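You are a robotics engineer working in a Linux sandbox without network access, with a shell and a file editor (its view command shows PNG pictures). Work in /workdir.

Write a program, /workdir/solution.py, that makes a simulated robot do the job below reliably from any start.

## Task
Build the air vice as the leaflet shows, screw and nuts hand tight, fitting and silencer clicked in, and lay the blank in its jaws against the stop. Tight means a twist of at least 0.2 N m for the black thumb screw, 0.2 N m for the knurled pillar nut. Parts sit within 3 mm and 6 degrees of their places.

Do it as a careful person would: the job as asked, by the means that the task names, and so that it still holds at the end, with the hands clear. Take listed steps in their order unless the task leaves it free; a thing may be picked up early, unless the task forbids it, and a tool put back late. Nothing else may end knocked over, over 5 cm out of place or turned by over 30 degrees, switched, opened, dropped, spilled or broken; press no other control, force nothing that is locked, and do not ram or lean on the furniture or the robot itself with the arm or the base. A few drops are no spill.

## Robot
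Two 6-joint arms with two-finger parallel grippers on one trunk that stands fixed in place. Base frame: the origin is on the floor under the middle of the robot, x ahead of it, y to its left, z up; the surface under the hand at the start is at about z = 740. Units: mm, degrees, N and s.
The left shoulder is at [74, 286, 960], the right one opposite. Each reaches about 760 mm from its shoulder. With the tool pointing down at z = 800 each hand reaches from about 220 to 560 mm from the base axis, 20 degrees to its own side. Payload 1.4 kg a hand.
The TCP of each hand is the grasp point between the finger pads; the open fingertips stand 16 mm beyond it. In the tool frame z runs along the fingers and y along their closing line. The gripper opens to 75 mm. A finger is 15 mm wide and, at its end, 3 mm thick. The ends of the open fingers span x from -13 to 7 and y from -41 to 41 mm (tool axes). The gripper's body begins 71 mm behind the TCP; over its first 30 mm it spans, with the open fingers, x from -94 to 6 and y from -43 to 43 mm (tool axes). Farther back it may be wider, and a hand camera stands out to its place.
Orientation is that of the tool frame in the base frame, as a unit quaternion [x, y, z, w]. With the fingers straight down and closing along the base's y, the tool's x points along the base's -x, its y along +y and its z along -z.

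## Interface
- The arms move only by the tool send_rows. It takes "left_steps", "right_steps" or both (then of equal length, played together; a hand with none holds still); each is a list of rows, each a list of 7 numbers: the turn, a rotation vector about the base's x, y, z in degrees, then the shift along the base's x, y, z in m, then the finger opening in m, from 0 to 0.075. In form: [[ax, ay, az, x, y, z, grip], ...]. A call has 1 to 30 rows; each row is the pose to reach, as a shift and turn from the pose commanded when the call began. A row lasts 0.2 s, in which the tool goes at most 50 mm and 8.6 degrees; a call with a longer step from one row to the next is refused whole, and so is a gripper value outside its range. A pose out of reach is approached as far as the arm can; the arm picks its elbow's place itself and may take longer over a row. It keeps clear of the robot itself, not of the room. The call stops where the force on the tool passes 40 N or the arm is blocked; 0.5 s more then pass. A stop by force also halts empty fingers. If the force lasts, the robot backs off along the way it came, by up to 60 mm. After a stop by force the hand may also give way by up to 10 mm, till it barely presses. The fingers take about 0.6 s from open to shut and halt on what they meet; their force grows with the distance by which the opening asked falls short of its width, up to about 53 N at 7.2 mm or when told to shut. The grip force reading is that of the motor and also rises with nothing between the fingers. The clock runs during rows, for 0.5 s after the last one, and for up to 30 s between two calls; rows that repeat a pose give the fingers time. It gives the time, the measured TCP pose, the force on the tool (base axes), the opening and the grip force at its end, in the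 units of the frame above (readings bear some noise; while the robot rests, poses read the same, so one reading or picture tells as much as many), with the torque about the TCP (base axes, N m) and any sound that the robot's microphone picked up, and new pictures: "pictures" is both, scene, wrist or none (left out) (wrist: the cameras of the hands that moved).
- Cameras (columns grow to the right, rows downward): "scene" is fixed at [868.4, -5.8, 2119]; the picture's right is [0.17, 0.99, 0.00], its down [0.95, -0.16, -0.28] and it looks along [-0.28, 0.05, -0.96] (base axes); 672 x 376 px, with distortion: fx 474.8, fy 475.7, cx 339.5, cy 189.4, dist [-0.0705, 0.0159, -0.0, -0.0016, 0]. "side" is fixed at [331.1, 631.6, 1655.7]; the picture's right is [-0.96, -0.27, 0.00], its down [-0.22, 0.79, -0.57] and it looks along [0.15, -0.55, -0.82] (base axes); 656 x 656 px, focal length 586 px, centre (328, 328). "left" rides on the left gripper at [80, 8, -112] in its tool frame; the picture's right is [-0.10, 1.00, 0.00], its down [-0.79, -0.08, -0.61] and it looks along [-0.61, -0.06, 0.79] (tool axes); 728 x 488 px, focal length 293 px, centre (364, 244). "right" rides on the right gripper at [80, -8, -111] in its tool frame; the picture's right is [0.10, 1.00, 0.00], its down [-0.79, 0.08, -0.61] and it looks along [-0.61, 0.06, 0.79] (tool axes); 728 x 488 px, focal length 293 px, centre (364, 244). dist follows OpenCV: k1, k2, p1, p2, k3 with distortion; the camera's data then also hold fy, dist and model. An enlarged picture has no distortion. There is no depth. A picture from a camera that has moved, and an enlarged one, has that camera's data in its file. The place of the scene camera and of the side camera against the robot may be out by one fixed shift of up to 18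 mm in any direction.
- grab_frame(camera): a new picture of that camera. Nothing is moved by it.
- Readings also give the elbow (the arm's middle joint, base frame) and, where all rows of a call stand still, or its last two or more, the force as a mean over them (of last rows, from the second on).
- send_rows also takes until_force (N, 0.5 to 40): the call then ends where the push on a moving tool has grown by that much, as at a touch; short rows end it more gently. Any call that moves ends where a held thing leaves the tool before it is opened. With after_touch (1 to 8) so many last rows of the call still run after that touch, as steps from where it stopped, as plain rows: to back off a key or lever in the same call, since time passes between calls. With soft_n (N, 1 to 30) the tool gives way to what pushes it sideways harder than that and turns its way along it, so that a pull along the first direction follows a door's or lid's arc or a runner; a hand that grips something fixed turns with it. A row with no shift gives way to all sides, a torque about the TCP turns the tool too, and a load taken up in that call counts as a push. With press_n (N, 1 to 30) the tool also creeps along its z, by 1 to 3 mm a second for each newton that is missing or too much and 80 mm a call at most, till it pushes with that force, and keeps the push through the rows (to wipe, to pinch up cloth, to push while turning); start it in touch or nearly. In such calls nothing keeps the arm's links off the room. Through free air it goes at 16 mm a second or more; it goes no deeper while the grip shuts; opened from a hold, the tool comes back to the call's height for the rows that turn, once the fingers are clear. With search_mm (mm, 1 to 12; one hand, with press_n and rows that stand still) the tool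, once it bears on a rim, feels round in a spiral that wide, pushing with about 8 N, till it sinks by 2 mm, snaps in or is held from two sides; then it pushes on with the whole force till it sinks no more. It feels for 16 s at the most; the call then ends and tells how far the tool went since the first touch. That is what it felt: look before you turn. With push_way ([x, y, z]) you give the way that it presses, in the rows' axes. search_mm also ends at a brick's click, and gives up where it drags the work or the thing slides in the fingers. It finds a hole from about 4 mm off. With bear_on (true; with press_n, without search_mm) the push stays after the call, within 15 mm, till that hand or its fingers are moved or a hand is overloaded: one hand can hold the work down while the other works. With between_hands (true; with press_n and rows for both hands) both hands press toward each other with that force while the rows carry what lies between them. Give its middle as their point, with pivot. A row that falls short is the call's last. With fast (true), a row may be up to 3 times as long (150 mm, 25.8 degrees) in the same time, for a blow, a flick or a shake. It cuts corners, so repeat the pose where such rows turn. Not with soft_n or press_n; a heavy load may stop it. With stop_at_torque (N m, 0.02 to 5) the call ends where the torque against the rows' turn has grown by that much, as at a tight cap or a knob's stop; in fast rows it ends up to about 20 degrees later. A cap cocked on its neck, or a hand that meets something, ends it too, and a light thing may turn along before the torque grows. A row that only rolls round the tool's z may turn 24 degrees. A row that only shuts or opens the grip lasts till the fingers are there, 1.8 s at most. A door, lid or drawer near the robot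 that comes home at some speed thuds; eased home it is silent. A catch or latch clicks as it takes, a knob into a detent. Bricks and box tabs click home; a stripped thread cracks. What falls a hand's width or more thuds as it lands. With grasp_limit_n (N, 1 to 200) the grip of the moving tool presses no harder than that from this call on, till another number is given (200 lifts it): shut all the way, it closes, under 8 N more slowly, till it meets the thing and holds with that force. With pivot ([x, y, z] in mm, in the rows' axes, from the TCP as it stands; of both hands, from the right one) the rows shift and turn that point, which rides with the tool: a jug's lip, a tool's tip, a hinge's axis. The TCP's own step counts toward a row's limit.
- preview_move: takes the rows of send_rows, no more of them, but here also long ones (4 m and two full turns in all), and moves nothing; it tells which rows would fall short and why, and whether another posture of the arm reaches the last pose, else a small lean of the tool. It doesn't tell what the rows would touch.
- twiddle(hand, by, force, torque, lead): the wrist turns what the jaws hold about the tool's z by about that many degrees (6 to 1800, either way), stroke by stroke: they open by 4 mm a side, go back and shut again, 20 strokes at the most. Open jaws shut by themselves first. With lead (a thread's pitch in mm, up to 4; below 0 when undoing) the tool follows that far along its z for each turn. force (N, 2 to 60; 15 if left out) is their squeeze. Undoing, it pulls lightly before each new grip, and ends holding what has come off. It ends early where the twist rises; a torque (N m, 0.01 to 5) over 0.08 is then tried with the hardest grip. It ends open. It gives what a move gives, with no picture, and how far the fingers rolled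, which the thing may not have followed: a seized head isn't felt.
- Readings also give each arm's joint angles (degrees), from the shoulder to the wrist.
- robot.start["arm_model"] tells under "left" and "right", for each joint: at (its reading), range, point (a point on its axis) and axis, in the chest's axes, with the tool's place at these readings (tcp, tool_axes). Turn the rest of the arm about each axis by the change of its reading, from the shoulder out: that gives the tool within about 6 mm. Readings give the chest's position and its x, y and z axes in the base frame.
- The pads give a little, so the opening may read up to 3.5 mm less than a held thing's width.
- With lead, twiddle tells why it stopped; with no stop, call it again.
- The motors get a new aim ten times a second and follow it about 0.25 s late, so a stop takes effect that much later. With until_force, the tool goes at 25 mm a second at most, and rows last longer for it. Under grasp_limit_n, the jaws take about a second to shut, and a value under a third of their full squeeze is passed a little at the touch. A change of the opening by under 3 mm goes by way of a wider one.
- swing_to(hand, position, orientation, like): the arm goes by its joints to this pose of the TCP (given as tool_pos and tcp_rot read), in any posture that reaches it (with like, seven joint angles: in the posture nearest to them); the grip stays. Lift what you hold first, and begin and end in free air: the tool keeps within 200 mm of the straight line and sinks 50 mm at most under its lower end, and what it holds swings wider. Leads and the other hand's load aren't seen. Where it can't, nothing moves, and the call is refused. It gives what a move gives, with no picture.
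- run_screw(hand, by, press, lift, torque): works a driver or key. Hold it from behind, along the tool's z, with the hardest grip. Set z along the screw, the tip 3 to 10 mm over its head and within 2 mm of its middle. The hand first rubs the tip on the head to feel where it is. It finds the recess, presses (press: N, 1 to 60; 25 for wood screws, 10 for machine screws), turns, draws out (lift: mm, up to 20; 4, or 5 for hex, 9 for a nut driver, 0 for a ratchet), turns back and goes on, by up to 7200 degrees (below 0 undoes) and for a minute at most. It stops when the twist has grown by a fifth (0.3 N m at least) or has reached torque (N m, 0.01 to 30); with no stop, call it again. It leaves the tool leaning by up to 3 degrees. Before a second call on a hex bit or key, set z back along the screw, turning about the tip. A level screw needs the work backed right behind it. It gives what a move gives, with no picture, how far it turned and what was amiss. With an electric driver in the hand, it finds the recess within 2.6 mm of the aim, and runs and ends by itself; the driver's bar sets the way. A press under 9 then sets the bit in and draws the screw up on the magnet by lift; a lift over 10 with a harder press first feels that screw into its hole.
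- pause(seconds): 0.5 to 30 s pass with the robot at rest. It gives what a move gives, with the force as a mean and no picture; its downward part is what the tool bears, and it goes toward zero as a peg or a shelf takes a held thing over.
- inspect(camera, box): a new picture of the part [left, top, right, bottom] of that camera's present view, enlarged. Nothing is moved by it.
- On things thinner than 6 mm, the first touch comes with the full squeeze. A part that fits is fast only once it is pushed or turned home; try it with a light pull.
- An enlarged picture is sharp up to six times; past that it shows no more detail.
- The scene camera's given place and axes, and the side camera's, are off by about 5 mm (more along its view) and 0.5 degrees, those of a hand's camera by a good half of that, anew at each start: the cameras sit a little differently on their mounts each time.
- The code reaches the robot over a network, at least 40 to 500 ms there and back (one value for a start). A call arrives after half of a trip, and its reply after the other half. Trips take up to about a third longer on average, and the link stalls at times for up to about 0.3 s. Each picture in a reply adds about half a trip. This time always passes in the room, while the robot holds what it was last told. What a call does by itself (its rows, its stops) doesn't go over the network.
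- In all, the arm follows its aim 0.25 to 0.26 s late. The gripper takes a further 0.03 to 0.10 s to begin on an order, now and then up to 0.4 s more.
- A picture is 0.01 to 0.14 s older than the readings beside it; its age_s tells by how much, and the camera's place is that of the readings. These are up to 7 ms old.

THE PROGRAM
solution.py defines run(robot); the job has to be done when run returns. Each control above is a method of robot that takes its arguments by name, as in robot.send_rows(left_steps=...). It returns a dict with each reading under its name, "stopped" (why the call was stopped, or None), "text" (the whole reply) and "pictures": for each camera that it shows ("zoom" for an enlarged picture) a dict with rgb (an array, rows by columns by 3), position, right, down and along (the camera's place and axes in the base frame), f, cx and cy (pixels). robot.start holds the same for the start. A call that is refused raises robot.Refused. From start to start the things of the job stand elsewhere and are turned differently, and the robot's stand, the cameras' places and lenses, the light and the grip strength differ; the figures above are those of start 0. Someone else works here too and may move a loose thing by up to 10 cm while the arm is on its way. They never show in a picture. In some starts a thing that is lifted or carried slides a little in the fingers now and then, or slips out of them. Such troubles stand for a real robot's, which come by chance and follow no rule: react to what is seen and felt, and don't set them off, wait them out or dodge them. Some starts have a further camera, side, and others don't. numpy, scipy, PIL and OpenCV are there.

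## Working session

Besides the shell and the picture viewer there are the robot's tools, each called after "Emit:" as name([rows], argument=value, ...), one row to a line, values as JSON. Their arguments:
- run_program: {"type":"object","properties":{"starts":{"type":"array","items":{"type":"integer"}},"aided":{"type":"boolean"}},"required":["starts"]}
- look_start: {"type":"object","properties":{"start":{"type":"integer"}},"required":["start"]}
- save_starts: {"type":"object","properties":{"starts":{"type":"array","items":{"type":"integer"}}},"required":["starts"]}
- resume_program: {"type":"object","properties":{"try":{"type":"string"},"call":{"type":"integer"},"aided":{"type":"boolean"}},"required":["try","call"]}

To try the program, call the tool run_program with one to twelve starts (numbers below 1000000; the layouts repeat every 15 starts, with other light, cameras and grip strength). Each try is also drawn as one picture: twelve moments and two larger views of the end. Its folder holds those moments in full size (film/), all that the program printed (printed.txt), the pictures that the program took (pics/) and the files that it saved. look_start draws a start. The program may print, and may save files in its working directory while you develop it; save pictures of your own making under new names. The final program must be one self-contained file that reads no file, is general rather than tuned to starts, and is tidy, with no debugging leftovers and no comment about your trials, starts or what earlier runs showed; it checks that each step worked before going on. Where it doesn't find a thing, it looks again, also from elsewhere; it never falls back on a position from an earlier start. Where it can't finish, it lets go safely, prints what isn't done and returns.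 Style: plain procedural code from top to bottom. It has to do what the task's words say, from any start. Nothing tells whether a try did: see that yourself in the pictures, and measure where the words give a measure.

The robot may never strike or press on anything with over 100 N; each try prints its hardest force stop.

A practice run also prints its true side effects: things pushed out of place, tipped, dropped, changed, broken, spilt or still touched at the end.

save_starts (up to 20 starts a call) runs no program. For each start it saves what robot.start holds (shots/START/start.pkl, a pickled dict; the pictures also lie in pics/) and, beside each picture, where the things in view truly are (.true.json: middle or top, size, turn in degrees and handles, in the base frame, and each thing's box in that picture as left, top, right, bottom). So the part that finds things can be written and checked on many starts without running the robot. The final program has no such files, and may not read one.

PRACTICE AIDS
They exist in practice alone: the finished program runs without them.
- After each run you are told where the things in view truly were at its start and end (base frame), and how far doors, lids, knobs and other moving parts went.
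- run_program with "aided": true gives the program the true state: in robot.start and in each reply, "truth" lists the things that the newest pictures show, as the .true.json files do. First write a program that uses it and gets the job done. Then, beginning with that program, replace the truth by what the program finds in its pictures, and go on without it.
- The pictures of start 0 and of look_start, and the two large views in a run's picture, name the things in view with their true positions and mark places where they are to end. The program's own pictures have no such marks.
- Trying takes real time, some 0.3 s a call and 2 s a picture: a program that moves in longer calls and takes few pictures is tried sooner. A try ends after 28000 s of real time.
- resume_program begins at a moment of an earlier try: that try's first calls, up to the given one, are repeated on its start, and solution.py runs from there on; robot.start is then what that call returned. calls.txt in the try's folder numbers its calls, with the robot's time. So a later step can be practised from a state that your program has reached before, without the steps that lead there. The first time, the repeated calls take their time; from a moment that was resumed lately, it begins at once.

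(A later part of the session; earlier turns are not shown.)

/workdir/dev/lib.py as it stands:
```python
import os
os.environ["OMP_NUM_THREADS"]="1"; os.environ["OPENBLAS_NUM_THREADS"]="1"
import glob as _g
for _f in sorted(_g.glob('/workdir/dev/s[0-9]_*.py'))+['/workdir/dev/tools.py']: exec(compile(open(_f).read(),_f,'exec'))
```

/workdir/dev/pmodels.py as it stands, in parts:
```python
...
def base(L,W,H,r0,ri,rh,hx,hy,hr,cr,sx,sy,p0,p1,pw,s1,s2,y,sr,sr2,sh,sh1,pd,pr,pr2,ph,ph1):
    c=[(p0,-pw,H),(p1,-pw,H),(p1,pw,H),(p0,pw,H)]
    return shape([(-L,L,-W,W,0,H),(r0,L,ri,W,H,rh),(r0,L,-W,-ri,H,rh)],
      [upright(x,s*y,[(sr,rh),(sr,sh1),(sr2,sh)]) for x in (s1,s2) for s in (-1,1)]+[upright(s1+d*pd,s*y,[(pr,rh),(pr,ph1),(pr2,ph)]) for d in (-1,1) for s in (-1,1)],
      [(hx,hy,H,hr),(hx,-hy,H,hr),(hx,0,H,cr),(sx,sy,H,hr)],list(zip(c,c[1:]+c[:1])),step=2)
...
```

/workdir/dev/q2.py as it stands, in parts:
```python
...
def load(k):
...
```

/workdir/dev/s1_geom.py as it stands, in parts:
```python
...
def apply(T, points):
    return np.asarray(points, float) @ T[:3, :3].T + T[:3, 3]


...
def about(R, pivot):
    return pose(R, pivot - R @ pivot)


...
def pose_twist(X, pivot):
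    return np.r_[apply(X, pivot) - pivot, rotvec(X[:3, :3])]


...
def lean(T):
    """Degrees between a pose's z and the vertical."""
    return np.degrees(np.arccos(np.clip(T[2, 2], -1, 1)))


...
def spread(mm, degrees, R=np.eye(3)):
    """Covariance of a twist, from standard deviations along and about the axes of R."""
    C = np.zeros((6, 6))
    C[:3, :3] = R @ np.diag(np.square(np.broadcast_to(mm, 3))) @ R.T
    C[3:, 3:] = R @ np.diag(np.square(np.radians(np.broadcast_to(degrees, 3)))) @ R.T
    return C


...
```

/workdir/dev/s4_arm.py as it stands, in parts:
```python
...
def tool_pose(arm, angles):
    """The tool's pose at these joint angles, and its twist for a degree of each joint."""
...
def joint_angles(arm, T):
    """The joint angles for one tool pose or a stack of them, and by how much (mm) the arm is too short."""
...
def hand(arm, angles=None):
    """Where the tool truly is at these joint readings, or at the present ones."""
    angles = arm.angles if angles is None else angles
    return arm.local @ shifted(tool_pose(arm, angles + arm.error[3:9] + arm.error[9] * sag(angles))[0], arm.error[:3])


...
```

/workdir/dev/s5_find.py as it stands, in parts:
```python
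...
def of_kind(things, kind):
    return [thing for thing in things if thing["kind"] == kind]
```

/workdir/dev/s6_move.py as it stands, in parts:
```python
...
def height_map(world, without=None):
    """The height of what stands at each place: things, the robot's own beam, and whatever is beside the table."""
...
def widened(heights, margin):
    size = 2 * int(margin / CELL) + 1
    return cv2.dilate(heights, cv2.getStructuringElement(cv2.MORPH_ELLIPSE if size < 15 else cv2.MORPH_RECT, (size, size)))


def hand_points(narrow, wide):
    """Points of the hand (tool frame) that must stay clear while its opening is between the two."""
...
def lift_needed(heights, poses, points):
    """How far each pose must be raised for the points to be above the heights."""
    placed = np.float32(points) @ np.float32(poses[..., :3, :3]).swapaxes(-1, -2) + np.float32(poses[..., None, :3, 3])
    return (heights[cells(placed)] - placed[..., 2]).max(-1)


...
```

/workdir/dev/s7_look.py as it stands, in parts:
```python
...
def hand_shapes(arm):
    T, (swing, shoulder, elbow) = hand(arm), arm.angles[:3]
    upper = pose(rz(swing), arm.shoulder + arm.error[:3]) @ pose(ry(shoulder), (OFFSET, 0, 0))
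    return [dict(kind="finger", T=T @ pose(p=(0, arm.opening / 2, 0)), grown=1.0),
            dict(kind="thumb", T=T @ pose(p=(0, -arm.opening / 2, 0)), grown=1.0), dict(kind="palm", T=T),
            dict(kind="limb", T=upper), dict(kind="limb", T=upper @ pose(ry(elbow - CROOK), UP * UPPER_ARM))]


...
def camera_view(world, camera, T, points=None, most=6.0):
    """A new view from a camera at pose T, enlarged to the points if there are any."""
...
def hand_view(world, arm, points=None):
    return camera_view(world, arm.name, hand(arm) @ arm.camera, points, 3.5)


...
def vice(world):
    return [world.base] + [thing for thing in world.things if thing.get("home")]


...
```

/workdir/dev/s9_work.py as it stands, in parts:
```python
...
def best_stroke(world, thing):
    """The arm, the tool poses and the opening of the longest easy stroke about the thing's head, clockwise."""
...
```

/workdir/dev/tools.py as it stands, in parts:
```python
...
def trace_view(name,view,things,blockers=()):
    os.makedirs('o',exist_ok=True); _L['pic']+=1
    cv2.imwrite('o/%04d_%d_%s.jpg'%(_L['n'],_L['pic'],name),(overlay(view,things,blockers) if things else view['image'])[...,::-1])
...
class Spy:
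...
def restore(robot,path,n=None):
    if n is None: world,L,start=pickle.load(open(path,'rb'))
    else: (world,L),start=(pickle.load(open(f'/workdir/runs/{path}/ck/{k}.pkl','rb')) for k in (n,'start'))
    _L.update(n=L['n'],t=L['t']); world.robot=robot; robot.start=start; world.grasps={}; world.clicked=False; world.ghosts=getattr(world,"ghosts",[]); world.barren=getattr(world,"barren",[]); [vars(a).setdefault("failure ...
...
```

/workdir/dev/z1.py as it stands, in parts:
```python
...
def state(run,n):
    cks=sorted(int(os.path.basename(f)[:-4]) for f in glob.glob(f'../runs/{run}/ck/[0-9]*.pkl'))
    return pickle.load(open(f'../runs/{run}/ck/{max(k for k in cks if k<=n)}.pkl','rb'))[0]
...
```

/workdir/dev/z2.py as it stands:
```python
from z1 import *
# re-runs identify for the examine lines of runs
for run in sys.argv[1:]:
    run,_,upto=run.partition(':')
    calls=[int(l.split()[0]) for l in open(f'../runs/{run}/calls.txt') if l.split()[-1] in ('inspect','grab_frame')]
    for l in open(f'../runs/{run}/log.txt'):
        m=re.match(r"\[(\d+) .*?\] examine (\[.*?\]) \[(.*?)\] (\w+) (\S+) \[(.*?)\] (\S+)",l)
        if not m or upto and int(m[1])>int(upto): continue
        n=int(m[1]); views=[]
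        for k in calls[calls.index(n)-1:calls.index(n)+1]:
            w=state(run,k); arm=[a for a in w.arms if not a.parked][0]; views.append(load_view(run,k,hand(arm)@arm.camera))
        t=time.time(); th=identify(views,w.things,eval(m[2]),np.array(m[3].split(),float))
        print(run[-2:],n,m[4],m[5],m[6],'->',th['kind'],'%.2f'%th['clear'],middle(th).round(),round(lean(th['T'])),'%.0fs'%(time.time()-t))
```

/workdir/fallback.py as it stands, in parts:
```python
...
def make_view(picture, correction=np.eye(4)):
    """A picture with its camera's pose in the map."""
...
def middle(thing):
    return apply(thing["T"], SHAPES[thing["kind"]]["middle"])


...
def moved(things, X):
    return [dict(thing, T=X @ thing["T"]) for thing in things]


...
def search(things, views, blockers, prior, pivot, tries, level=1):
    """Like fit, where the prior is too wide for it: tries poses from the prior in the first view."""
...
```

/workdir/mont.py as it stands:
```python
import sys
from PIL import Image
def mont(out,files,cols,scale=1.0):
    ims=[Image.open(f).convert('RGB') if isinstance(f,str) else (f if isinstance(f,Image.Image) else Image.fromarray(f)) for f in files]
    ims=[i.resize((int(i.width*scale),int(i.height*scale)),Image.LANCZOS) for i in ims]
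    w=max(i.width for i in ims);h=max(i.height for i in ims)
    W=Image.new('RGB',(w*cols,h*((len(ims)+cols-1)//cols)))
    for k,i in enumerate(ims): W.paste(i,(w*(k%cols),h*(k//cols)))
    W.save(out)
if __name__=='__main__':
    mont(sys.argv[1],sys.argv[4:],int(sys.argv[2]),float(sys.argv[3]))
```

```bash
cd /workdir; cat > dev/tl.py <<'E'
import sys,re
run=sys.argv[1]; out=[]; k=0
for l in open(f'/workdir/runs/{run}/log.txt'):
    n=int(re.match(r'\[(\d+)',l).group(1)); b=re.sub(r'\s+',' ',l.split(']',1)[1]).strip().replace('[ ','[').replace(' ]',']')
    w=b.split(); vec=lambda:[float(x) for x in re.search(r'\[(.*?)\]',b).group(1).split()]
    if w[0]=='stroke': out.append('\n%d %s:'%(n,b[7:]))
    elif w[0]=='turned':
        if max(map(abs,vec()))>5.5: out.append(' %d%s'%(n,[round(x) for x in vec()]))
    elif w[0]=='left' and w[2]=='False': out.append(' |%s|'%w[1])
    elif w[0]=='twist': out.append('.' if abs(float(w[2]))<.12 else ' %d'%(100*float(w[2])))
    elif w[0]=='TROUBLE' and re.search('force|tight|blocked',b): out.append(' <%d %s>'%(n,b[8:25]))
    elif w[0] in ('vice','group') and w[1]!='rack':
        v=vec()
        if abs(v[0])+abs(v[1])>1.5 or abs(v[5])>0.5: out.append(' {%d vice %.0f %.0f %.1f}'%(n,v[0],v[1],v[5]+(float(w[3]) if w[0]=='group' else 0)))
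print(''.join(out))
E
for r in 49 45 41 38; do echo "== $r"; python3 dev/tl.py 041_start$r; done
```

```text
== 49

140 left 130 tilt 35.00 44 7.50: 172[-1, -2, -7] <175 stopped in row 3 >
187 left 130 tilt 35.00 44 0.73:...... 21 43 35 38 24 |-0.14| 34 45 53 |-0.21|
340 left 60 tilt 50.00 43 7.50: 412[-5, 3, -19] |0.42|.......... 20 25. 39 45 |-0.21|
455 left 60 tilt 50.00 38.00 7.50: 513[-3, 5, -9] |1.88|. <523 stopped in row 3 > {535 vice -2 -0 1.3}
535 left 60 tilt 50.00 38.00 1.41: 546[-8, 5, -10] |0.80|. 555[-12, -6, -16] |0.35|.. <565 the nut does not > {577 vice -62 -101 60.7}
577 left 55 tilt 55.00 34.00 0.24:.................. 24 37 36 32 27 24 15 |-0.75| 42 38 |-0.80|
650 right 125 tilt 35.00 43 7.50: 658[-2, 3, -14] |6.63|............... 20 17 27 28 |-0.21| 52 48 |-0.27|
734 right 95 tilt 40.00 34.00 7.50: 740[2, -2, 6] 746[-4, 0, -9] |6.18|....... <758 stopped in row 4 >
770 right 95 tilt 40.00 34.00 5.85: 777[3, -2, 10] |5.52|....... 790[0, -1, -7] 808[-10, 5, -17] |1.89|. 815[-2, -1, -6] 823[-8, 4, -14] |0.21|. <829 the nut does not >
841 right 95 tilt 40.00 34.00 0.16:........... 22 38 36 41 36 33 22 28 43 |-0.56| <876 stopped in row 4 >
888 right 95 tilt 40.00 34.00 0: 24 |-0.05| 35 37 32 20 48 64 |-0.17|
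== 45

156 left 215 tilt 10.00 44 7.50: 164[-1, -1, -6].... 35 41 46 |-0.07|
343 left 85 tilt 40.00 43 7.50:... 15 28 38 42 |-0.08|
424 left 85 tilt 50.00 38.00 7.50:..... 23 |-0.10| 34 35 41 40 |-0.18|
541 left 220 tilt 5.00 43 7.50:..... 16 17 28 41 45 |-0.22|
614 left 220 tilt 10.00 34.00 7.50:....... 22 24 |-0.22| 44 53 |-0.27|
== 41

124 left 220 tilt 0.00 44 7.50:.... 18 37 43 |-0.10|
285 right 220 tilt 0.00 43 7.50:.... 14 35 44 35 30 30 16 56 56 |-0.20|
343 right 215 tilt 0.00 38.00 7.50:...... 20 35 37 47 |-0.21|
397 right 220 tilt 0.00 43 7.50:..... 22 19 34 44 49 |-0.16|
471 right 220 tilt 0.00 34.00 7.50:..... 18 23 25 39 41 |-0.20|
== 38

141 left 220 tilt 5.00 44 7.50:..... 33 41 49 |-0.11|
322 left 110 tilt 35.00 43 7.50:..... 16 19 30 28 |-0.14| 26 26 42 46 |-0.24|
415 left 100 tilt 50.00 38.00 7.50:..... 23 24 37 |-0.14| 33 37 34 20 23 39 54 |-0.30|
499 left 220 tilt 0.00 43 7.50:.... 13 30 46 49 |-0.11|
554 left 215 tilt 10.00 34.00 7.50:.......... 12 25 32 42 48 |-0.42|
```

```bash
cd /workdir/dev; cat > z3.py <<'E'
from z1 import *
run=sys.argv[1]; T={int(l.split()[0]):float(l.split()[1]) for l in open(f'../runs/{run}/calls.txt')}
for n in range(int(sys.argv[2]),int(sys.argv[3])+1):
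    if not os.path.exists(f'../runs/{run}/ck/{n}.pkl'): continue
    w=state(run,n); a=[a for a in w.arms if not a.parked][0]; q,short=joint_angles(a,a.sent)
    f=lambda v,d=1:' '.join('%.*f'%(d,x) for x in v)
    print(n,'%.1fs'%(T[n]-T[n-1]),'q',f(a.angles,0),'| q-cmd',f(a.angles-q),'| sh %.0f'%short,'| pad',f(apply(hand(a),PAD*.6)),'| F',f(a.force,0),'| op',a.opening)
E
python3 z3.py 041_start49 169 176; python3 z3.py 041_start49 409 414; python3 z3.py 041_start49 656 659
```

```text
169 3.1s q -16 58 57 52 -33 -64 | q-cmd -0.0 0.0 -0.2 0.7 -0.0 0.0 | sh -34 | pad 583.3 216.4 813.0 | F -4 2 0 | op 44.0
170 3.0s q -3 57 59 50 33 72 | q-cmd -0.1 -0.5 -0.2 -0.0 0.8 0.3 | sh -37 | pad 583.0 214.5 812.1 | F -3 -0 2 | op 26.0
171 3.1s q -16 57 58 51 -33 -64 | q-cmd -0.0 -0.4 0.4 0.2 -0.0 -0.1 | sh -34 | pad 583.5 216.4 813.9 | F -4 2 0 | op 44.0
172 3.2s q -3 57 59 49 33 72 | q-cmd -0.2 -0.2 0.5 -1.0 0.7 0.2 | sh -37 | pad 583.0 214.5 806.2 | F -7 -1 0 | op 26.0
173 3.0s q -16 58 57 52 -33 -64 | q-cmd -0.0 0.1 -0.6 0.7 -0.0 -0.1 | sh -35 | pad 585.6 215.7 814.1 | F -8 2 -0 | op 44.0
174 3.1s q -3 57 60 49 33 72 | q-cmd -0.1 -1.1 0.7 -0.8 0.9 0.1 | sh -37 | pad 583.0 214.4 812.6 | F -9 -0 1 | op 26.0
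176 3.8s q 15 1 103 75 0 0 | q-cmd -0.4 0.9 -0.6 -0.6 1.1 1.4 | sh -149 | pad 285.0 361.7 978.0 | F 5 1 3 | op 44.0
409 2.0s q -28 61 60 19 -34 -31 | q-cmd -0.1 -0.1 0.1 0.1 0.1 -0.0 | sh -38 | pad 634.7 86.7 807.8 | F -10 5 1 | op 42.8
410 2.0s q -17 55 75 1 18 20 | q-cmd -0.2 -0.4 -0.4 -1.6 0.5 0.5 | sh -71 | pad 635.3 85.4 807.0 | F -2 -0 -0 | op 24.8
411 2.1s q -28 61 59 19 -34 -31 | q-cmd -0.1 -0.3 -0.4 0.4 -0.1 -0.1 | sh -38 | pad 636.5 86.4 812.1 | F -7 4 -0 | op 42.8
412 2.0s q -17 56 75 2 17 21 | q-cmd -0.2 0.8 -0.2 -0.8 -0.5 0.7 | sh -71 | pad 629.7 90.3 790.5 | F -1 -0 -0 | op 24.8
413 1.4s q -17 56 75 1 17 20 | q-cmd 0.1 0.8 -0.4 -1.1 -0.7 0.7 | sh -71 | pad 632.6 92.2 792.2 | F -2 1 -1 | op 42.8
414 2.1s q -28 61 60 19 -34 -31 | q-cmd -0.0 -0.2 0.4 -0.0 0.0 0.1 | sh -38 | pad 634.2 87.6 807.0 | F -9 4 -1 | op 42.8
656 2.8s q 34 57 59 56 33 64 | q-cmd -0.0 -0.8 -0.2 0.4 0.8 0.4 | sh -37 | pad 506.5 -53.8 818.7 | F -2 -2 2 | op 24.8
657 2.8s q 22 56 60 54 -32 -66 | q-cmd 0.0 -0.4 0.7 0.1 -0.2 -0.1 | sh -38 | pad 504.9 -52.9 816.5 | F -10 -3 0 | op 42.8
658 2.8s q 34 58 59 54 31 64 | q-cmd -0.2 0.5 0.6 -1.1 -1.0 0.5 | sh -37 | pad 503.5 -51.0 801.3 | F -8 -6 1 | op 24.8
659 1.4s q 34 58 59 54 31 64 | q-cmd -0.1 0.5 0.5 -0.7 -0.7 0.3 | sh -37 | pad 502.8 -52.3 801.9 | F -6 -4 -1 | op 42.4
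```

```bash
cd /workdir/dev; python3 z3.py 041_start49 552 566; W=90 ./G 041_start49 556 566 alight; cd ..; ls runs/041_start49/film | tr '\n' ' '; sed -n '545p;565p' runs/041_start49/calls.txt
```

```text
552 1.4s q -33 66 51 17 -26 -21 | q-cmd -0.3 -0.4 -0.1 -0.3 0.0 -0.4 | sh -25 | pad 635.8 4.5 812.7 | F -5 4 -0 | op 38.8
553 2.0s q -22 66 52 16 27 29 | q-cmd -0.1 -0.8 -0.8 -0.9 1.0 0.1 | sh -27 | pad 634.4 6.7 810.7 | F -2 2 2 | op 25.2
554 2.0s q -32 66 52 19 -21 -12 | q-cmd 0.1 -0.3 0.7 2.5 5.9 8.0 | sh -25 | pad 620.4 6.4 795.6 | F -9 10 1 | op 37.6
555 2.2s q -22 66 54 14 29 23 | q-cmd 0.1 0.0 1.5 -3.3 3.1 -6.0 | sh -27 | pad 622.9 2.3 793.7 | F -8 1 0 | op 25.2
556 1.5s q -21 66 54 13 29 21 | q-cmd 0.6 0.0 1.5 -3.9 3.1 -7.5 | sh -27 | pad 626.6 6.4 795.1 | F -8 1 1 | op 38.4
557 2.0s q -32 64 55 10 -29 -25 | q-cmd 0.0 -2.1 3.8 -6.8 -2.6 -4.6 | sh -25 | pad 646.6 7.1 822.9 | F -12 7 1 | op 38.4
558 1.6s q -32 64 55 10 -29 -25 | q-cmd -0.1 -0.8 0.6 -1.0 -0.3 -0.3 | sh -30 | pad 647.1 7.4 823.3 | F -6 5 2 | op 0.0
559 1.5s q -30 62 60 5 -14 -8 | q-cmd 0.0 0.2 -1.2 -2.2 0.1 -0.1 | sh -42 | pad 645.4 2.9 818.1 | F 8 -5 2 | op 0.0
560 1.4s q -30 62 60 5 -14 -8 | q-cmd 0.1 0.2 -1.1 -1.7 -0.4 0.0 | sh -42 | pad 644.5 5.7 816.7 | F 3 -3 1 | op 38.0
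561 1.4s q -32 65 52 15 -26 -21 | q-cmd -0.0 -0.8 0.8 -1.8 0.0 -0.1 | sh -25 | pad 638.6 6.7 813.6 | F -10 6 1 | op 38.0
562 1.6s q -33 65 52 14 -26 -21 | q-cmd -0.2 -0.5 0.0 -1.6 -0.1 -0.3 | sh -26 | pad 642.4 3.4 818.9 | F -7 5 1 | op 0.0
563 1.4s q -30 62 61 4 -14 -8 | q-cmd -0.3 0.1 -0.8 -2.7 -0.5 0.0 | sh -42 | pad 644.5 1.7 818.2 | F 3 -2 1 | op 0.0
564 1.6s q -30 62 61 5 -15 -7 | q-cmd -0.0 0.1 -0.8 -2.1 -1.0 0.1 | sh -42 | pad 644.6 6.4 816.8 | F 1 0 2 | op 38.0
565 2.3s q -30 60 58 11 -15 -8 | q-cmd -0.1 1.1 -0.1 0.2 -0.2 -0.1 | sh -35 | pad 642.7 8.6 842.0 | F 1 -1 -2 | op 38.0
566 3.5s q 15 1 105 74 0 1 | q-cmd -0.4 1.1 0.5 -1.3 -0.9 -0.1 | sh -152 | pad 282.8 361.2 968.9 | F 5 -0 2 | op 38.0
556 left 0.35 False
559 twist 15.00 0.00 [10.6 -5.2 8.8]
560 left 0.30 True
563 twist 15.00 0.02 [9.8 -6.3 9.]
564 left 0.24 True
565 TROUBLE the nut does not come tight
00_0s.png 01_61s.png 02_161s.png 03_264s.png 04_410s.png 05_652s.png 06_1005s.png 07_1204s.png 08_1410s.png 09_1732s.png 10_2271s.png 11_2576s.png 545 1231.3 s send_rows
565 1265.1 s send_rows
```

```bash
cd /workdir/dev; python3 z3.py 041_start49 541 551 | cut -c1-110; python3 - <<'E'
from z1 import *
for run,n in (('041_start49',545),('041_start49',411),('041_start49',600),('041_start45',470),('041_start38',450)):
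    w=state(run,n); a=w.arms[0]; th=min(of_kind(w.things,'nut'),key=lambda t:np.linalg.norm(middle(t)-hand(a)[:3,3]))
    th['T'][2,3]=TABLE+RAIL+10
    arm,poses,op=best_stroke(w,th); H=height_map(w,th); P=hand_points(25,43); cam=P[(P[:,0]>25)]
    print(run,n,middle(th).round(),round(180-lean(poses[0])),(-lift_needed(H,poses,cam)).round(), (-lift_needed(widened(H,9),poses,cam)).min().round(), 'cam',apply(poses[[0,-1]][0],(87,0,-118)).round(),apply(poses[-1],(87,0,-118)).round())
E
```

```text
541 1.6s q -33 65 52 17 -27 -21 | q-cmd -0.2 -0.6 0.7 -0.1 -0.3 -0.4 | sh -25 | pad 633.3 8.2 811.0 | F -6 4 1
542 2.1s q -22 65 53 16 26 29 | q-cmd -0.1 -1.1 0.1 -1.2 0.5 0.2 | sh -27 | pad 633.1 7.6 809.8 | F -12 4 1 | 
543 2.0s q -33 65 52 17 -27 -21 | q-cmd -0.3 -0.9 0.5 -0.1 -0.3 -0.1 | sh -25 | pad 633.9 6.0 814.7 | F -12 8 
544 2.0s q -22 65 53 16 27 29 | q-cmd 0.0 -1.4 -0.0 -1.2 1.1 0.3 | sh -27 | pad 634.1 7.5 813.9 | F -12 5 2 | 
545 2.0s q -31 65 52 21 -20 -13 | q-cmd 1.2 -1.2 0.9 3.6 6.1 7.9 | sh -25 | pad 623.6 16.7 802.0 | F -4 9 4 | 
546 2.3s q -21 65 55 15 27 22 | q-cmd 0.7 -1.0 1.8 -2.1 1.2 -6.5 | sh -27 | pad 626.6 12.8 799.1 | F -7 4 4 | 
547 1.4s q -21 65 54 13 27 21 | q-cmd 0.6 -0.9 1.3 -4.1 1.1 -7.0 | sh -27 | pad 634.6 9.1 806.0 | F -12 5 2 | 
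548 2.0s q -33 66 54 12 -30 -25 | q-cmd -0.5 -0.6 2.2 -5.0 -3.3 -4.8 | sh -25 | pad 643.1 5.1 814.1 | F -10 8 
549 1.3s q -33 66 53 13 -30 -25 | q-cmd 0.1 -0.5 0.5 0.1 -1.0 -0.2 | sh -28 | pad 643.0 10.6 813.1 | F -5 4 1 
550 1.5s q -30 62 60 6 -14 -9 | q-cmd 0.2 0.7 -1.7 -0.6 -0.3 -1.1 | sh -42 | pad 642.9 6.3 812.5 | F 3 -1 1 | 
551 1.4s q -30 62 60 6 -14 -9 | q-cmd 0.1 0.8 -1.2 -0.7 -0.4 -1.0 | sh -42 | pad 641.0 6.8 809.5 | F 1 -1 -0 |
041_start49 545 [635.   8. 796.] 50 [45. 40. 45. 57. 56. 43. 33. 24. 15. 19. 24. 30. 30.] 12.0 cam [484.   0. 822.] [552. 135. 822.]
041_start49 411 [635.  87. 796.] 50 [56. 57. 57. 57. 57. 57. 57. 57. 57. 49. 44. 40. 35.] 16.0 cam [493.  36. 822.] [520. 185. 822.]
041_start49 600 [625.  -0. 796.] 50 [30. 30. 35. 35. 35. 35. 35. 35. 40. 49. 57. 57.] 12.0 cam [474.  -5. 822.] [534. 120. 822.]
041_start45 470 [605.  65. 796.] 50 [46. 53. 57. 57. 57. 57. 57. 57. 57. 57. 43. 32. 23. 15. 19. 23. 12. 30.] 12.0 cam [470.  -3. 822.] [525. 193. 822.]
041_start38 450 [593.  48. 796.] 50 [41. 42. 46. 57. 57. 57. 57. 57. 57. 57. 57. 46. 33. 28. 24. 19. 28. 24. 12. 30. 29.] 12.0 cam [469. -38. 822.] [530. 185. 822.]
```

View /workdir/runs/041_start49/film/07_1204s.png

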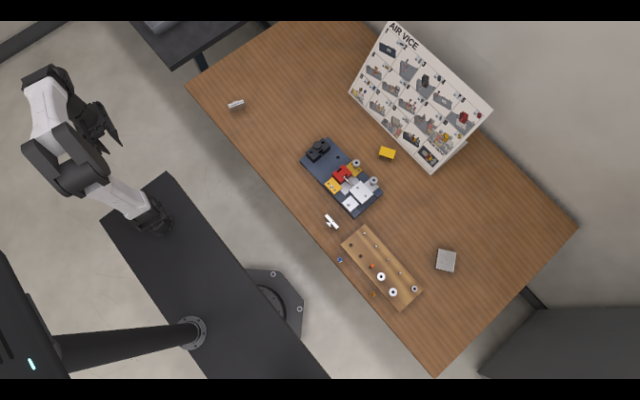

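```bash
cd /workdir/dev; sed -i "s/'| op',a.opening/'| M',f(a.moment,2),'| op',a.opening/; s/'| sh %.0f'%short,//" z3.py; python3 z3.py 041_start49 543 548 | cut -d'|' -f2,4-; python3 z3.py 041_start49 553 555| cut -d'|' -f2,4-; echo; python3 z3.py 041_start49 510 514;  python3 z3.py 041_start49 805 809; python3 z3.py 041_start49 821 824
```

```text
 q-cmd -0.3 -0.9 0.5 -0.1 -0.3 -0.1 | F -12 8 1 | M -0.11 -0.05 -0.01 | op 38.0
 q-cmd 0.0 -1.4 -0.0 -1.2 1.1 0.3 | F -12 5 2 | M -0.08 0.03 -0.04 | op 24.8
 q-cmd 1.2 -1.2 0.9 3.6 6.1 7.9 | F -4 9 4 | M -0.28 0.80 -1.73 | op 37.6
 q-cmd 0.7 -1.0 1.8 -2.1 1.2 -6.5 | F -7 4 4 | M 0.17 -0.13 -0.06 | op 25.2
 q-cmd 0.6 -0.9 1.3 -4.1 1.1 -7.0 | F -12 5 2 | M 0.05 0.09 -0.03 | op 38.0
 q-cmd -0.5 -0.6 2.2 -5.0 -3.3 -4.8 | F -10 8 1 | M 0.00 -0.08 0.05 | op 38.0
 q-cmd -0.1 -0.8 -0.8 -0.9 1.0 0.1 | F -2 2 2 | M 0.03 0.05 -0.07 | op 25.2
 q-cmd 0.1 -0.3 0.7 2.5 5.9 8.0 | F -9 10 1 | M -0.33 0.40 -2.08 | op 37.6
 q-cmd 0.1 0.0 1.5 -3.3 3.1 -6.0 | F -8 1 0 | M 0.19 -0.30 -0.09 | op 25.2

510 2.1s q -33 66 50 18 -27 -21 | q-cmd 0.0 -0.2 -0.4 0.4 -0.4 -0.3 | pad 636.4 9.4 813.3 | F -11 7 1 | M -0.01 -0.05 0.05 | op 37.6
511 2.0s q -22 65 52 16 27 29 | q-cmd -0.1 -0.8 -0.6 -1.3 0.8 0.5 | pad 635.1 6.2 812.1 | F -8 3 2 | M -0.12 -0.10 -0.05 | op 24.8
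512 2.0s q -33 66 51 18 -26 -20 | q-cmd -0.3 0.0 0.6 0.5 0.5 0.4 | pad 629.1 6.5 803.2 | F -7 4 0 | M 0.01 0.06 -0.04 | op 37.6
513 2.1s q -22 66 51 19 26 29 | q-cmd 0.1 0.1 -1.4 1.2 0.2 0.5 | pad 631.3 12.8 802.0 | F -10 4 0 | M 0.06 -0.22 -0.01 | op 25.2
514 1.6s q -22 66 51 19 26 28 | q-cmd 0.2 0.1 -1.6 1.1 0.1 0.3 | pad 632.6 12.7 803.3 | F -12 4 1 | M 0.00 -0.08 -0.02 | op 38.4
805 2.4s q 15 64 49 48 -33 -52 | q-cmd -0.0 0.2 -0.3 0.3 -0.1 0.1 | pad 575.0 -91.7 808.2 | F 4 1 2 | M 0.03 0.02 0.03 | op 34.0
806 2.4s q 27 58 63 34 29 40 | q-cmd -0.3 -2.2 4.1 -5.1 0.1 0.0 | pad 576.0 -93.4 806.7 | F -9 -6 0 | M -0.28 0.00 0.02 | op 24.8
807 2.4s q 15 64 51 48 -32 -52 | q-cmd -0.3 0.6 1.1 0.8 1.3 -0.0 | pad 568.2 -100.0 794.9 | F 5 0 0 | M -0.04 0.14 0.01 | op 34.0
808 2.4s q 28 60 60 38 29 41 | q-cmd 0.6 0.2 1.1 -0.5 -0.2 0.7 | pad 565.2 -86.6 794.2 | F -10 -7 -0 | M -0.13 0.04 -0.04 | op 24.0
809 1.4s q 28 60 59 38 29 41 | q-cmd 0.6 0.2 0.5 -0.6 0.2 0.7 | pad 568.8 -86.5 798.1 | F -5 -3 -1 | M 0.12 -0.03 0.00 | op 34.4
821 2.5s q 27 58 63 34 29 40 | q-cmd -0.1 -2.3 4.1 -5.0 0.6 0.0 | pad 575.7 -93.3 806.0 | F -10 -6 2 | M -0.22 -0.14 0.00 | op 24.8
822 2.4s q 15 65 50 48 -32 -52 | q-cmd -0.3 1.0 0.3 1.1 0.8 0.1 | pad 569.5 -98.1 794.6 | F -1 -1 -1 | M -0.10 0.08 0.01 | op 34.0
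823 2.4s q 27 59 62 36 27 39 | q-cmd 0.5 0.4 0.5 -0.3 0.1 1.0 | pad 567.4 -87.8 794.7 | F -7 -3 0 | M 0.00 0.06 -0.01 | op 24.8
824 1.4s q 27 59 62 36 27 38 | q-cmd 0.4 0.3 0.3 -0.2 0.1 0.6 | pad 568.5 -88.2 796.4 | F -7 -4 0 | M 0.11 -0.03 -0.01 | op 33.6
```

```bash
cd /workdir
cat > solution.py <<'F'
import sys
sys.path.insert(0,'/workdir/dev')
from lib import *
def run(robot):
    print(robot.start['left_moment'],robot.start['left_force'],robot.start['left_joint angles'])
    world=restore(Spy(robot),'041_start49',545); arm=world.arms[0]
    c=apply(hand(arm),(30,0,-60)); box=c+110*np.vstack([np.eye(3),-np.eye(3)])
    for cam in ('scene','side'):
        if cam in world.robot.start['pictures']:
            trace_view(cam,camera_view(world,cam,make_view(world.robot.start['pictures'][cam])['T'],box),[])
    trace_view('hand',hand_view(world,arm),[])
    r=robot.pause(seconds=1); print(r['left_moment'],r['left_force'],r['left_joint angles'])
F
W=120 dev/G 041_start41 572 680 alight vice bearings group | grep -v -E " bear |height"
```

```text
572 HOME? guard 0.98 101 [-0.57 -0.84 -0.68 0.14 0.84 -0.46]
572 DONE guard
572 plan silencer right pick 0.00 direct 0.00 0.00 via 1000.00 tilt 0.09 J3 130.78
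574 closely silencer 0.67 147 [0.75 -2.27 1.31 -1.5 1.86 -0.07]
576 gripped 14.40 [-1.32 -1.32 -0.26 0.01 -0.36 0.15]
577 site True 0.00 [394. -169. 796.] gap 9
581 held silencer 0.57 142 [0.61 0.07 -1.46 -1.42 1.73 -0.02]
581 held silencer 0.55 146 [2.67 -0.2 -4.64 0.68 1.31 0.64]
582 peck 0 [0.3 -0.4 11.9] early 0
584 peck 1 [-0.7 0.5 11.8] early 0
586 peck 2 [0.4 0.1 11.7] early 0
588 peck 3 [-2. 1.7 11.6] early 0
593 held silencer 0.53 146 [-1.82 0.37 3.3 -1.69 1.57 0.12]
593 held silencer 0.48 145 [1.94 0.34 -2.94 -0.28 -0.17 -9.2]
593 TROUBLE the silencer is not to be seen in the hand
593 site False 0.00 [261. -276. 749.] gap 9
596 rack 0.95 421 [1.43 0.99 0.05 0.01 -0.4 0.05]
596 held silencer 0.74 138 [-2.36 0.21 3.48 -0.78 -0.12 0.11]
597 peck 0 [0.6 0.1 5.7] early 0
616 gone fitting 0.53 [208. -359. 748.]
621 examine ['fitting'] [219. -356. 758.] fitting 0.83 [207. -358. 745.] 87.71
621 plan silencer right pick 0.00 direct 0.00 0.00 via 1000.00 tilt 0.04 J3 148.11
623 closely silencer 0.72 146 [1.42 0.26 -0.15 -1.57 0.11 -0.09]
625 gripped 14.40 [-0.97 -0.98 -1.12 0.05 0.19 -0.]
626 site True 0.00 [394. -169. 796.] gap 9
630 held silencer 0.75 144 [-0.29 -0.06 -0.12 0.35 1.74 -0.12]
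631 peck 0 [0.2 -1.1 6.3] early 0
632 TEXT heard: snap
637 HOME? silencer 0.80 149 [-0.15 -1. 0.76 -2.99 -0.07 0.01]
637 DONE silencer
637 TROUBLE the fitting is out of reach
650 gone fitting 0.52 [207. -357. 748.]
655 examine ['fitting'] [219. -356. 758.] fitting 0.81 [207. -357. 746.] 87.30
655 TROUBLE the fitting is out of reach
668 gone fitting 0.54 [207. -357. 748.]
673 examine ['fitting'] [219. -356. 758.] fitting 0.83 [207. -357. 744.] 88.01
673 plan fitting right rough pick 19.84 direct 2000.00 0.00 via 12.19 tilt 26.07 J3 146.08
675 closely fitting 0.77 101 [2.53 0.08 -1.74 2.98 -2.72 -1.85]
676 TROUBLE the fingers have landed on something beside the fitting
```

Emit:
resume_program(try="041_start49", call=545)

```text
start 49: the program ran to its end; ended at 1235 s after 4 calls; force stops 2, the hardest at 40 N; side effects: none; picture: runs/042_start49/film.png
truly, at the start (base frame, mm): short dowel pin middle [442.0, 180.0, 755.0], turned -12.0 degrees; short dowel pin middle [412.0, -280.0, 755.0], turned 172.0 degrees; fixed jaw middle [452.0, 259.0, 756.0], turned -88.0 degrees; sliding jaw middle [544.0, 388.0, 756.0], turned 28.0 degrees; keeper strip middle [715.0, 261.0, 745.0], turned -96.0 degrees; stepped soft jaw middle [578.0, 296.0, 760.0], turned 76.0 degrees; keeper strip middle [775.0, 366.0, 745.0], turned -97.0 degrees; stepped soft jaw middle [480.0, 537.0, 760.0], turned -108.0 degrees; air cylinder middle [673.0, -136.0, 761.0], turned -62.0 degrees; rod guard middle [753.0, 59.0, 758.0], turned -149.0 degrees; orange tipped stop pin middle [457.0, -183.0, 777.0], turned -90.0 degrees; trial blank middle [651.0, -322.0, 750.0], turned -144.0 degrees; black thumb screw middle [572.0, -314.0, 773.0], turned -153.0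 degrees; knurled pillar nut middle [453.0, -96.0, 774.0], turned -46.0 degrees; knurled pillar nut middle [496.0, -155.0, 774.0], turned -90.0 degrees; knurled pillar nut middle [457.0, -224.0, 774.0], turned -147.0 degrees
truly, at the end (base frame, mm): short dowel pin middle [522.0, 188.0, 763.0], turned -31.0 degrees; short dowel pin middle [475.0, 166.0, 763.0], turned -143.0 degrees; fixed jaw middle [500.0, 173.0, 778.0], turned -63.0 degrees; sliding jaw middle [550.0, 69.0, 778.0], turned 114.0 degrees; keeper strip middle [595.0, 80.0, 773.0], turned -64.0 degrees; stepped soft jaw middle [453.0, 0.0, 760.0], turned 0.0 degrees; keeper strip middle [513.0, 42.0, 773.0], turned 116.0 degrees; stepped soft jaw middle [480.0, 537.0, 760.0], turned -108.0 degrees; air cylinder middle [578.0, 10.0, 783.0], turned -64.0 degrees; rod guard middle [753.0, 59.0, 758.0], turned -149.0 degrees; orange tipped stop pin middle [457.0, -183.0, 777.0], turned -90.0 degrees; trial blank middle [651.0, -322.0, 750.0], turned -144.0 degrees; black thumb screw middle [499.0, 177.0, 785.0], turned -127.0 degrees; knurled pillar nut middle [601.0, 83.0, 797.0], turned 36.0 degrees; knurled pillar nut middle [635.0, 12.0, 798.0], turned 9.0 degrees; knurled pillar nut middle [457.0, -224.0, 774.0], turned -147.0 degrees
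[-0.28, 0.83, -1.77] [-5.6, 9.2, 2.4] [31.3, 65.0, 0.0, 52.2, 20.5, 110.3, 12.6]
[0.03, 0.13, -0.12] [-9.9, 6.8, 1.6] [32.2, 65.1, 0.0, 52.1, 17.6, 115.5, 20.1]
```

```bash
cd /workdir; python3 mont.py v/m.png 3 0.75 runs/042_start49/o/*.jpg
```

```text
(no output)
```

View /workdir/v/m.png

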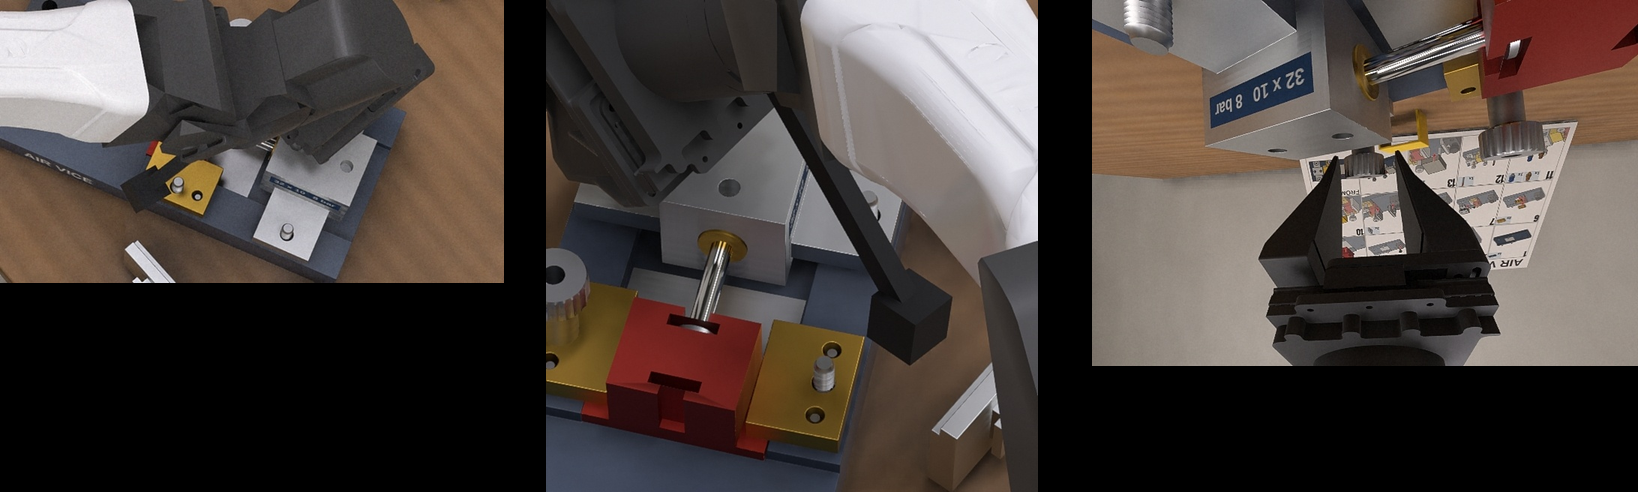

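```bash
cd /workdir/dev; python3 - <<'E'
from z1 import *
w=state('041_start49',545); a=w.arms[0]
f=sorted(glob.glob('../runs/042_start49/pics/*left*.png'))[-1]
j=json.load(open(f[:-4]+'.json')); j['rgb']=np.array(Image.open(f).convert('RGB')); v=dict(make_view(j),T=hand(a)@a.camera)
print(f, 'cam by reading',np.round(make_view(j)['T'][:3,3]),'at 545',(tool_pose(a,a.angles)[0]@a.camera)[:3,3].round(),v['T'][:3,3].round(),'mount',a.camera[:3,3])
nut=np.array([635,8,800.]); best=[]
for t in range(-10,36,4):
    X0=about(rz(t),nut); r=search(moved(vice(w),X0),[v],hand_shapes(a),spread(6,2),nut,30); best.append((r['support'],t,r['X']@X0))
s,t,X=max(best,key=lambda b:b[0]); print(s,t,pose_twist(X,nut)*DEG)
B=X@w.base['T']; print('stud in tool',apply(inv(hand(a))@B,[(13.1,-52,51),(13.1,-52,38)]),'cam in base',apply(inv(B)@hand(a),(87,8,-118)),'pad in base',apply(inv(B)@hand(a),PAD*.6))
E
```

```text
../runs/042_start49/pics/603_left.png cam by reading [495.  17. 829.] at 545 [490.  38. 834.] [485.  35. 831.] mount [  79.58    6.59 -111.98]
0.40467159375148126 18 [-6.7   5.49 -5.88  2.69 -1.89 16.54]
stud in tool [[100.53  28.85 -65.48]
 [109.46  28.7  -56.04]] cam in base [ 22.53 -84.51  98.22] pad in base [87.53 49.13 67.8 ]
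```

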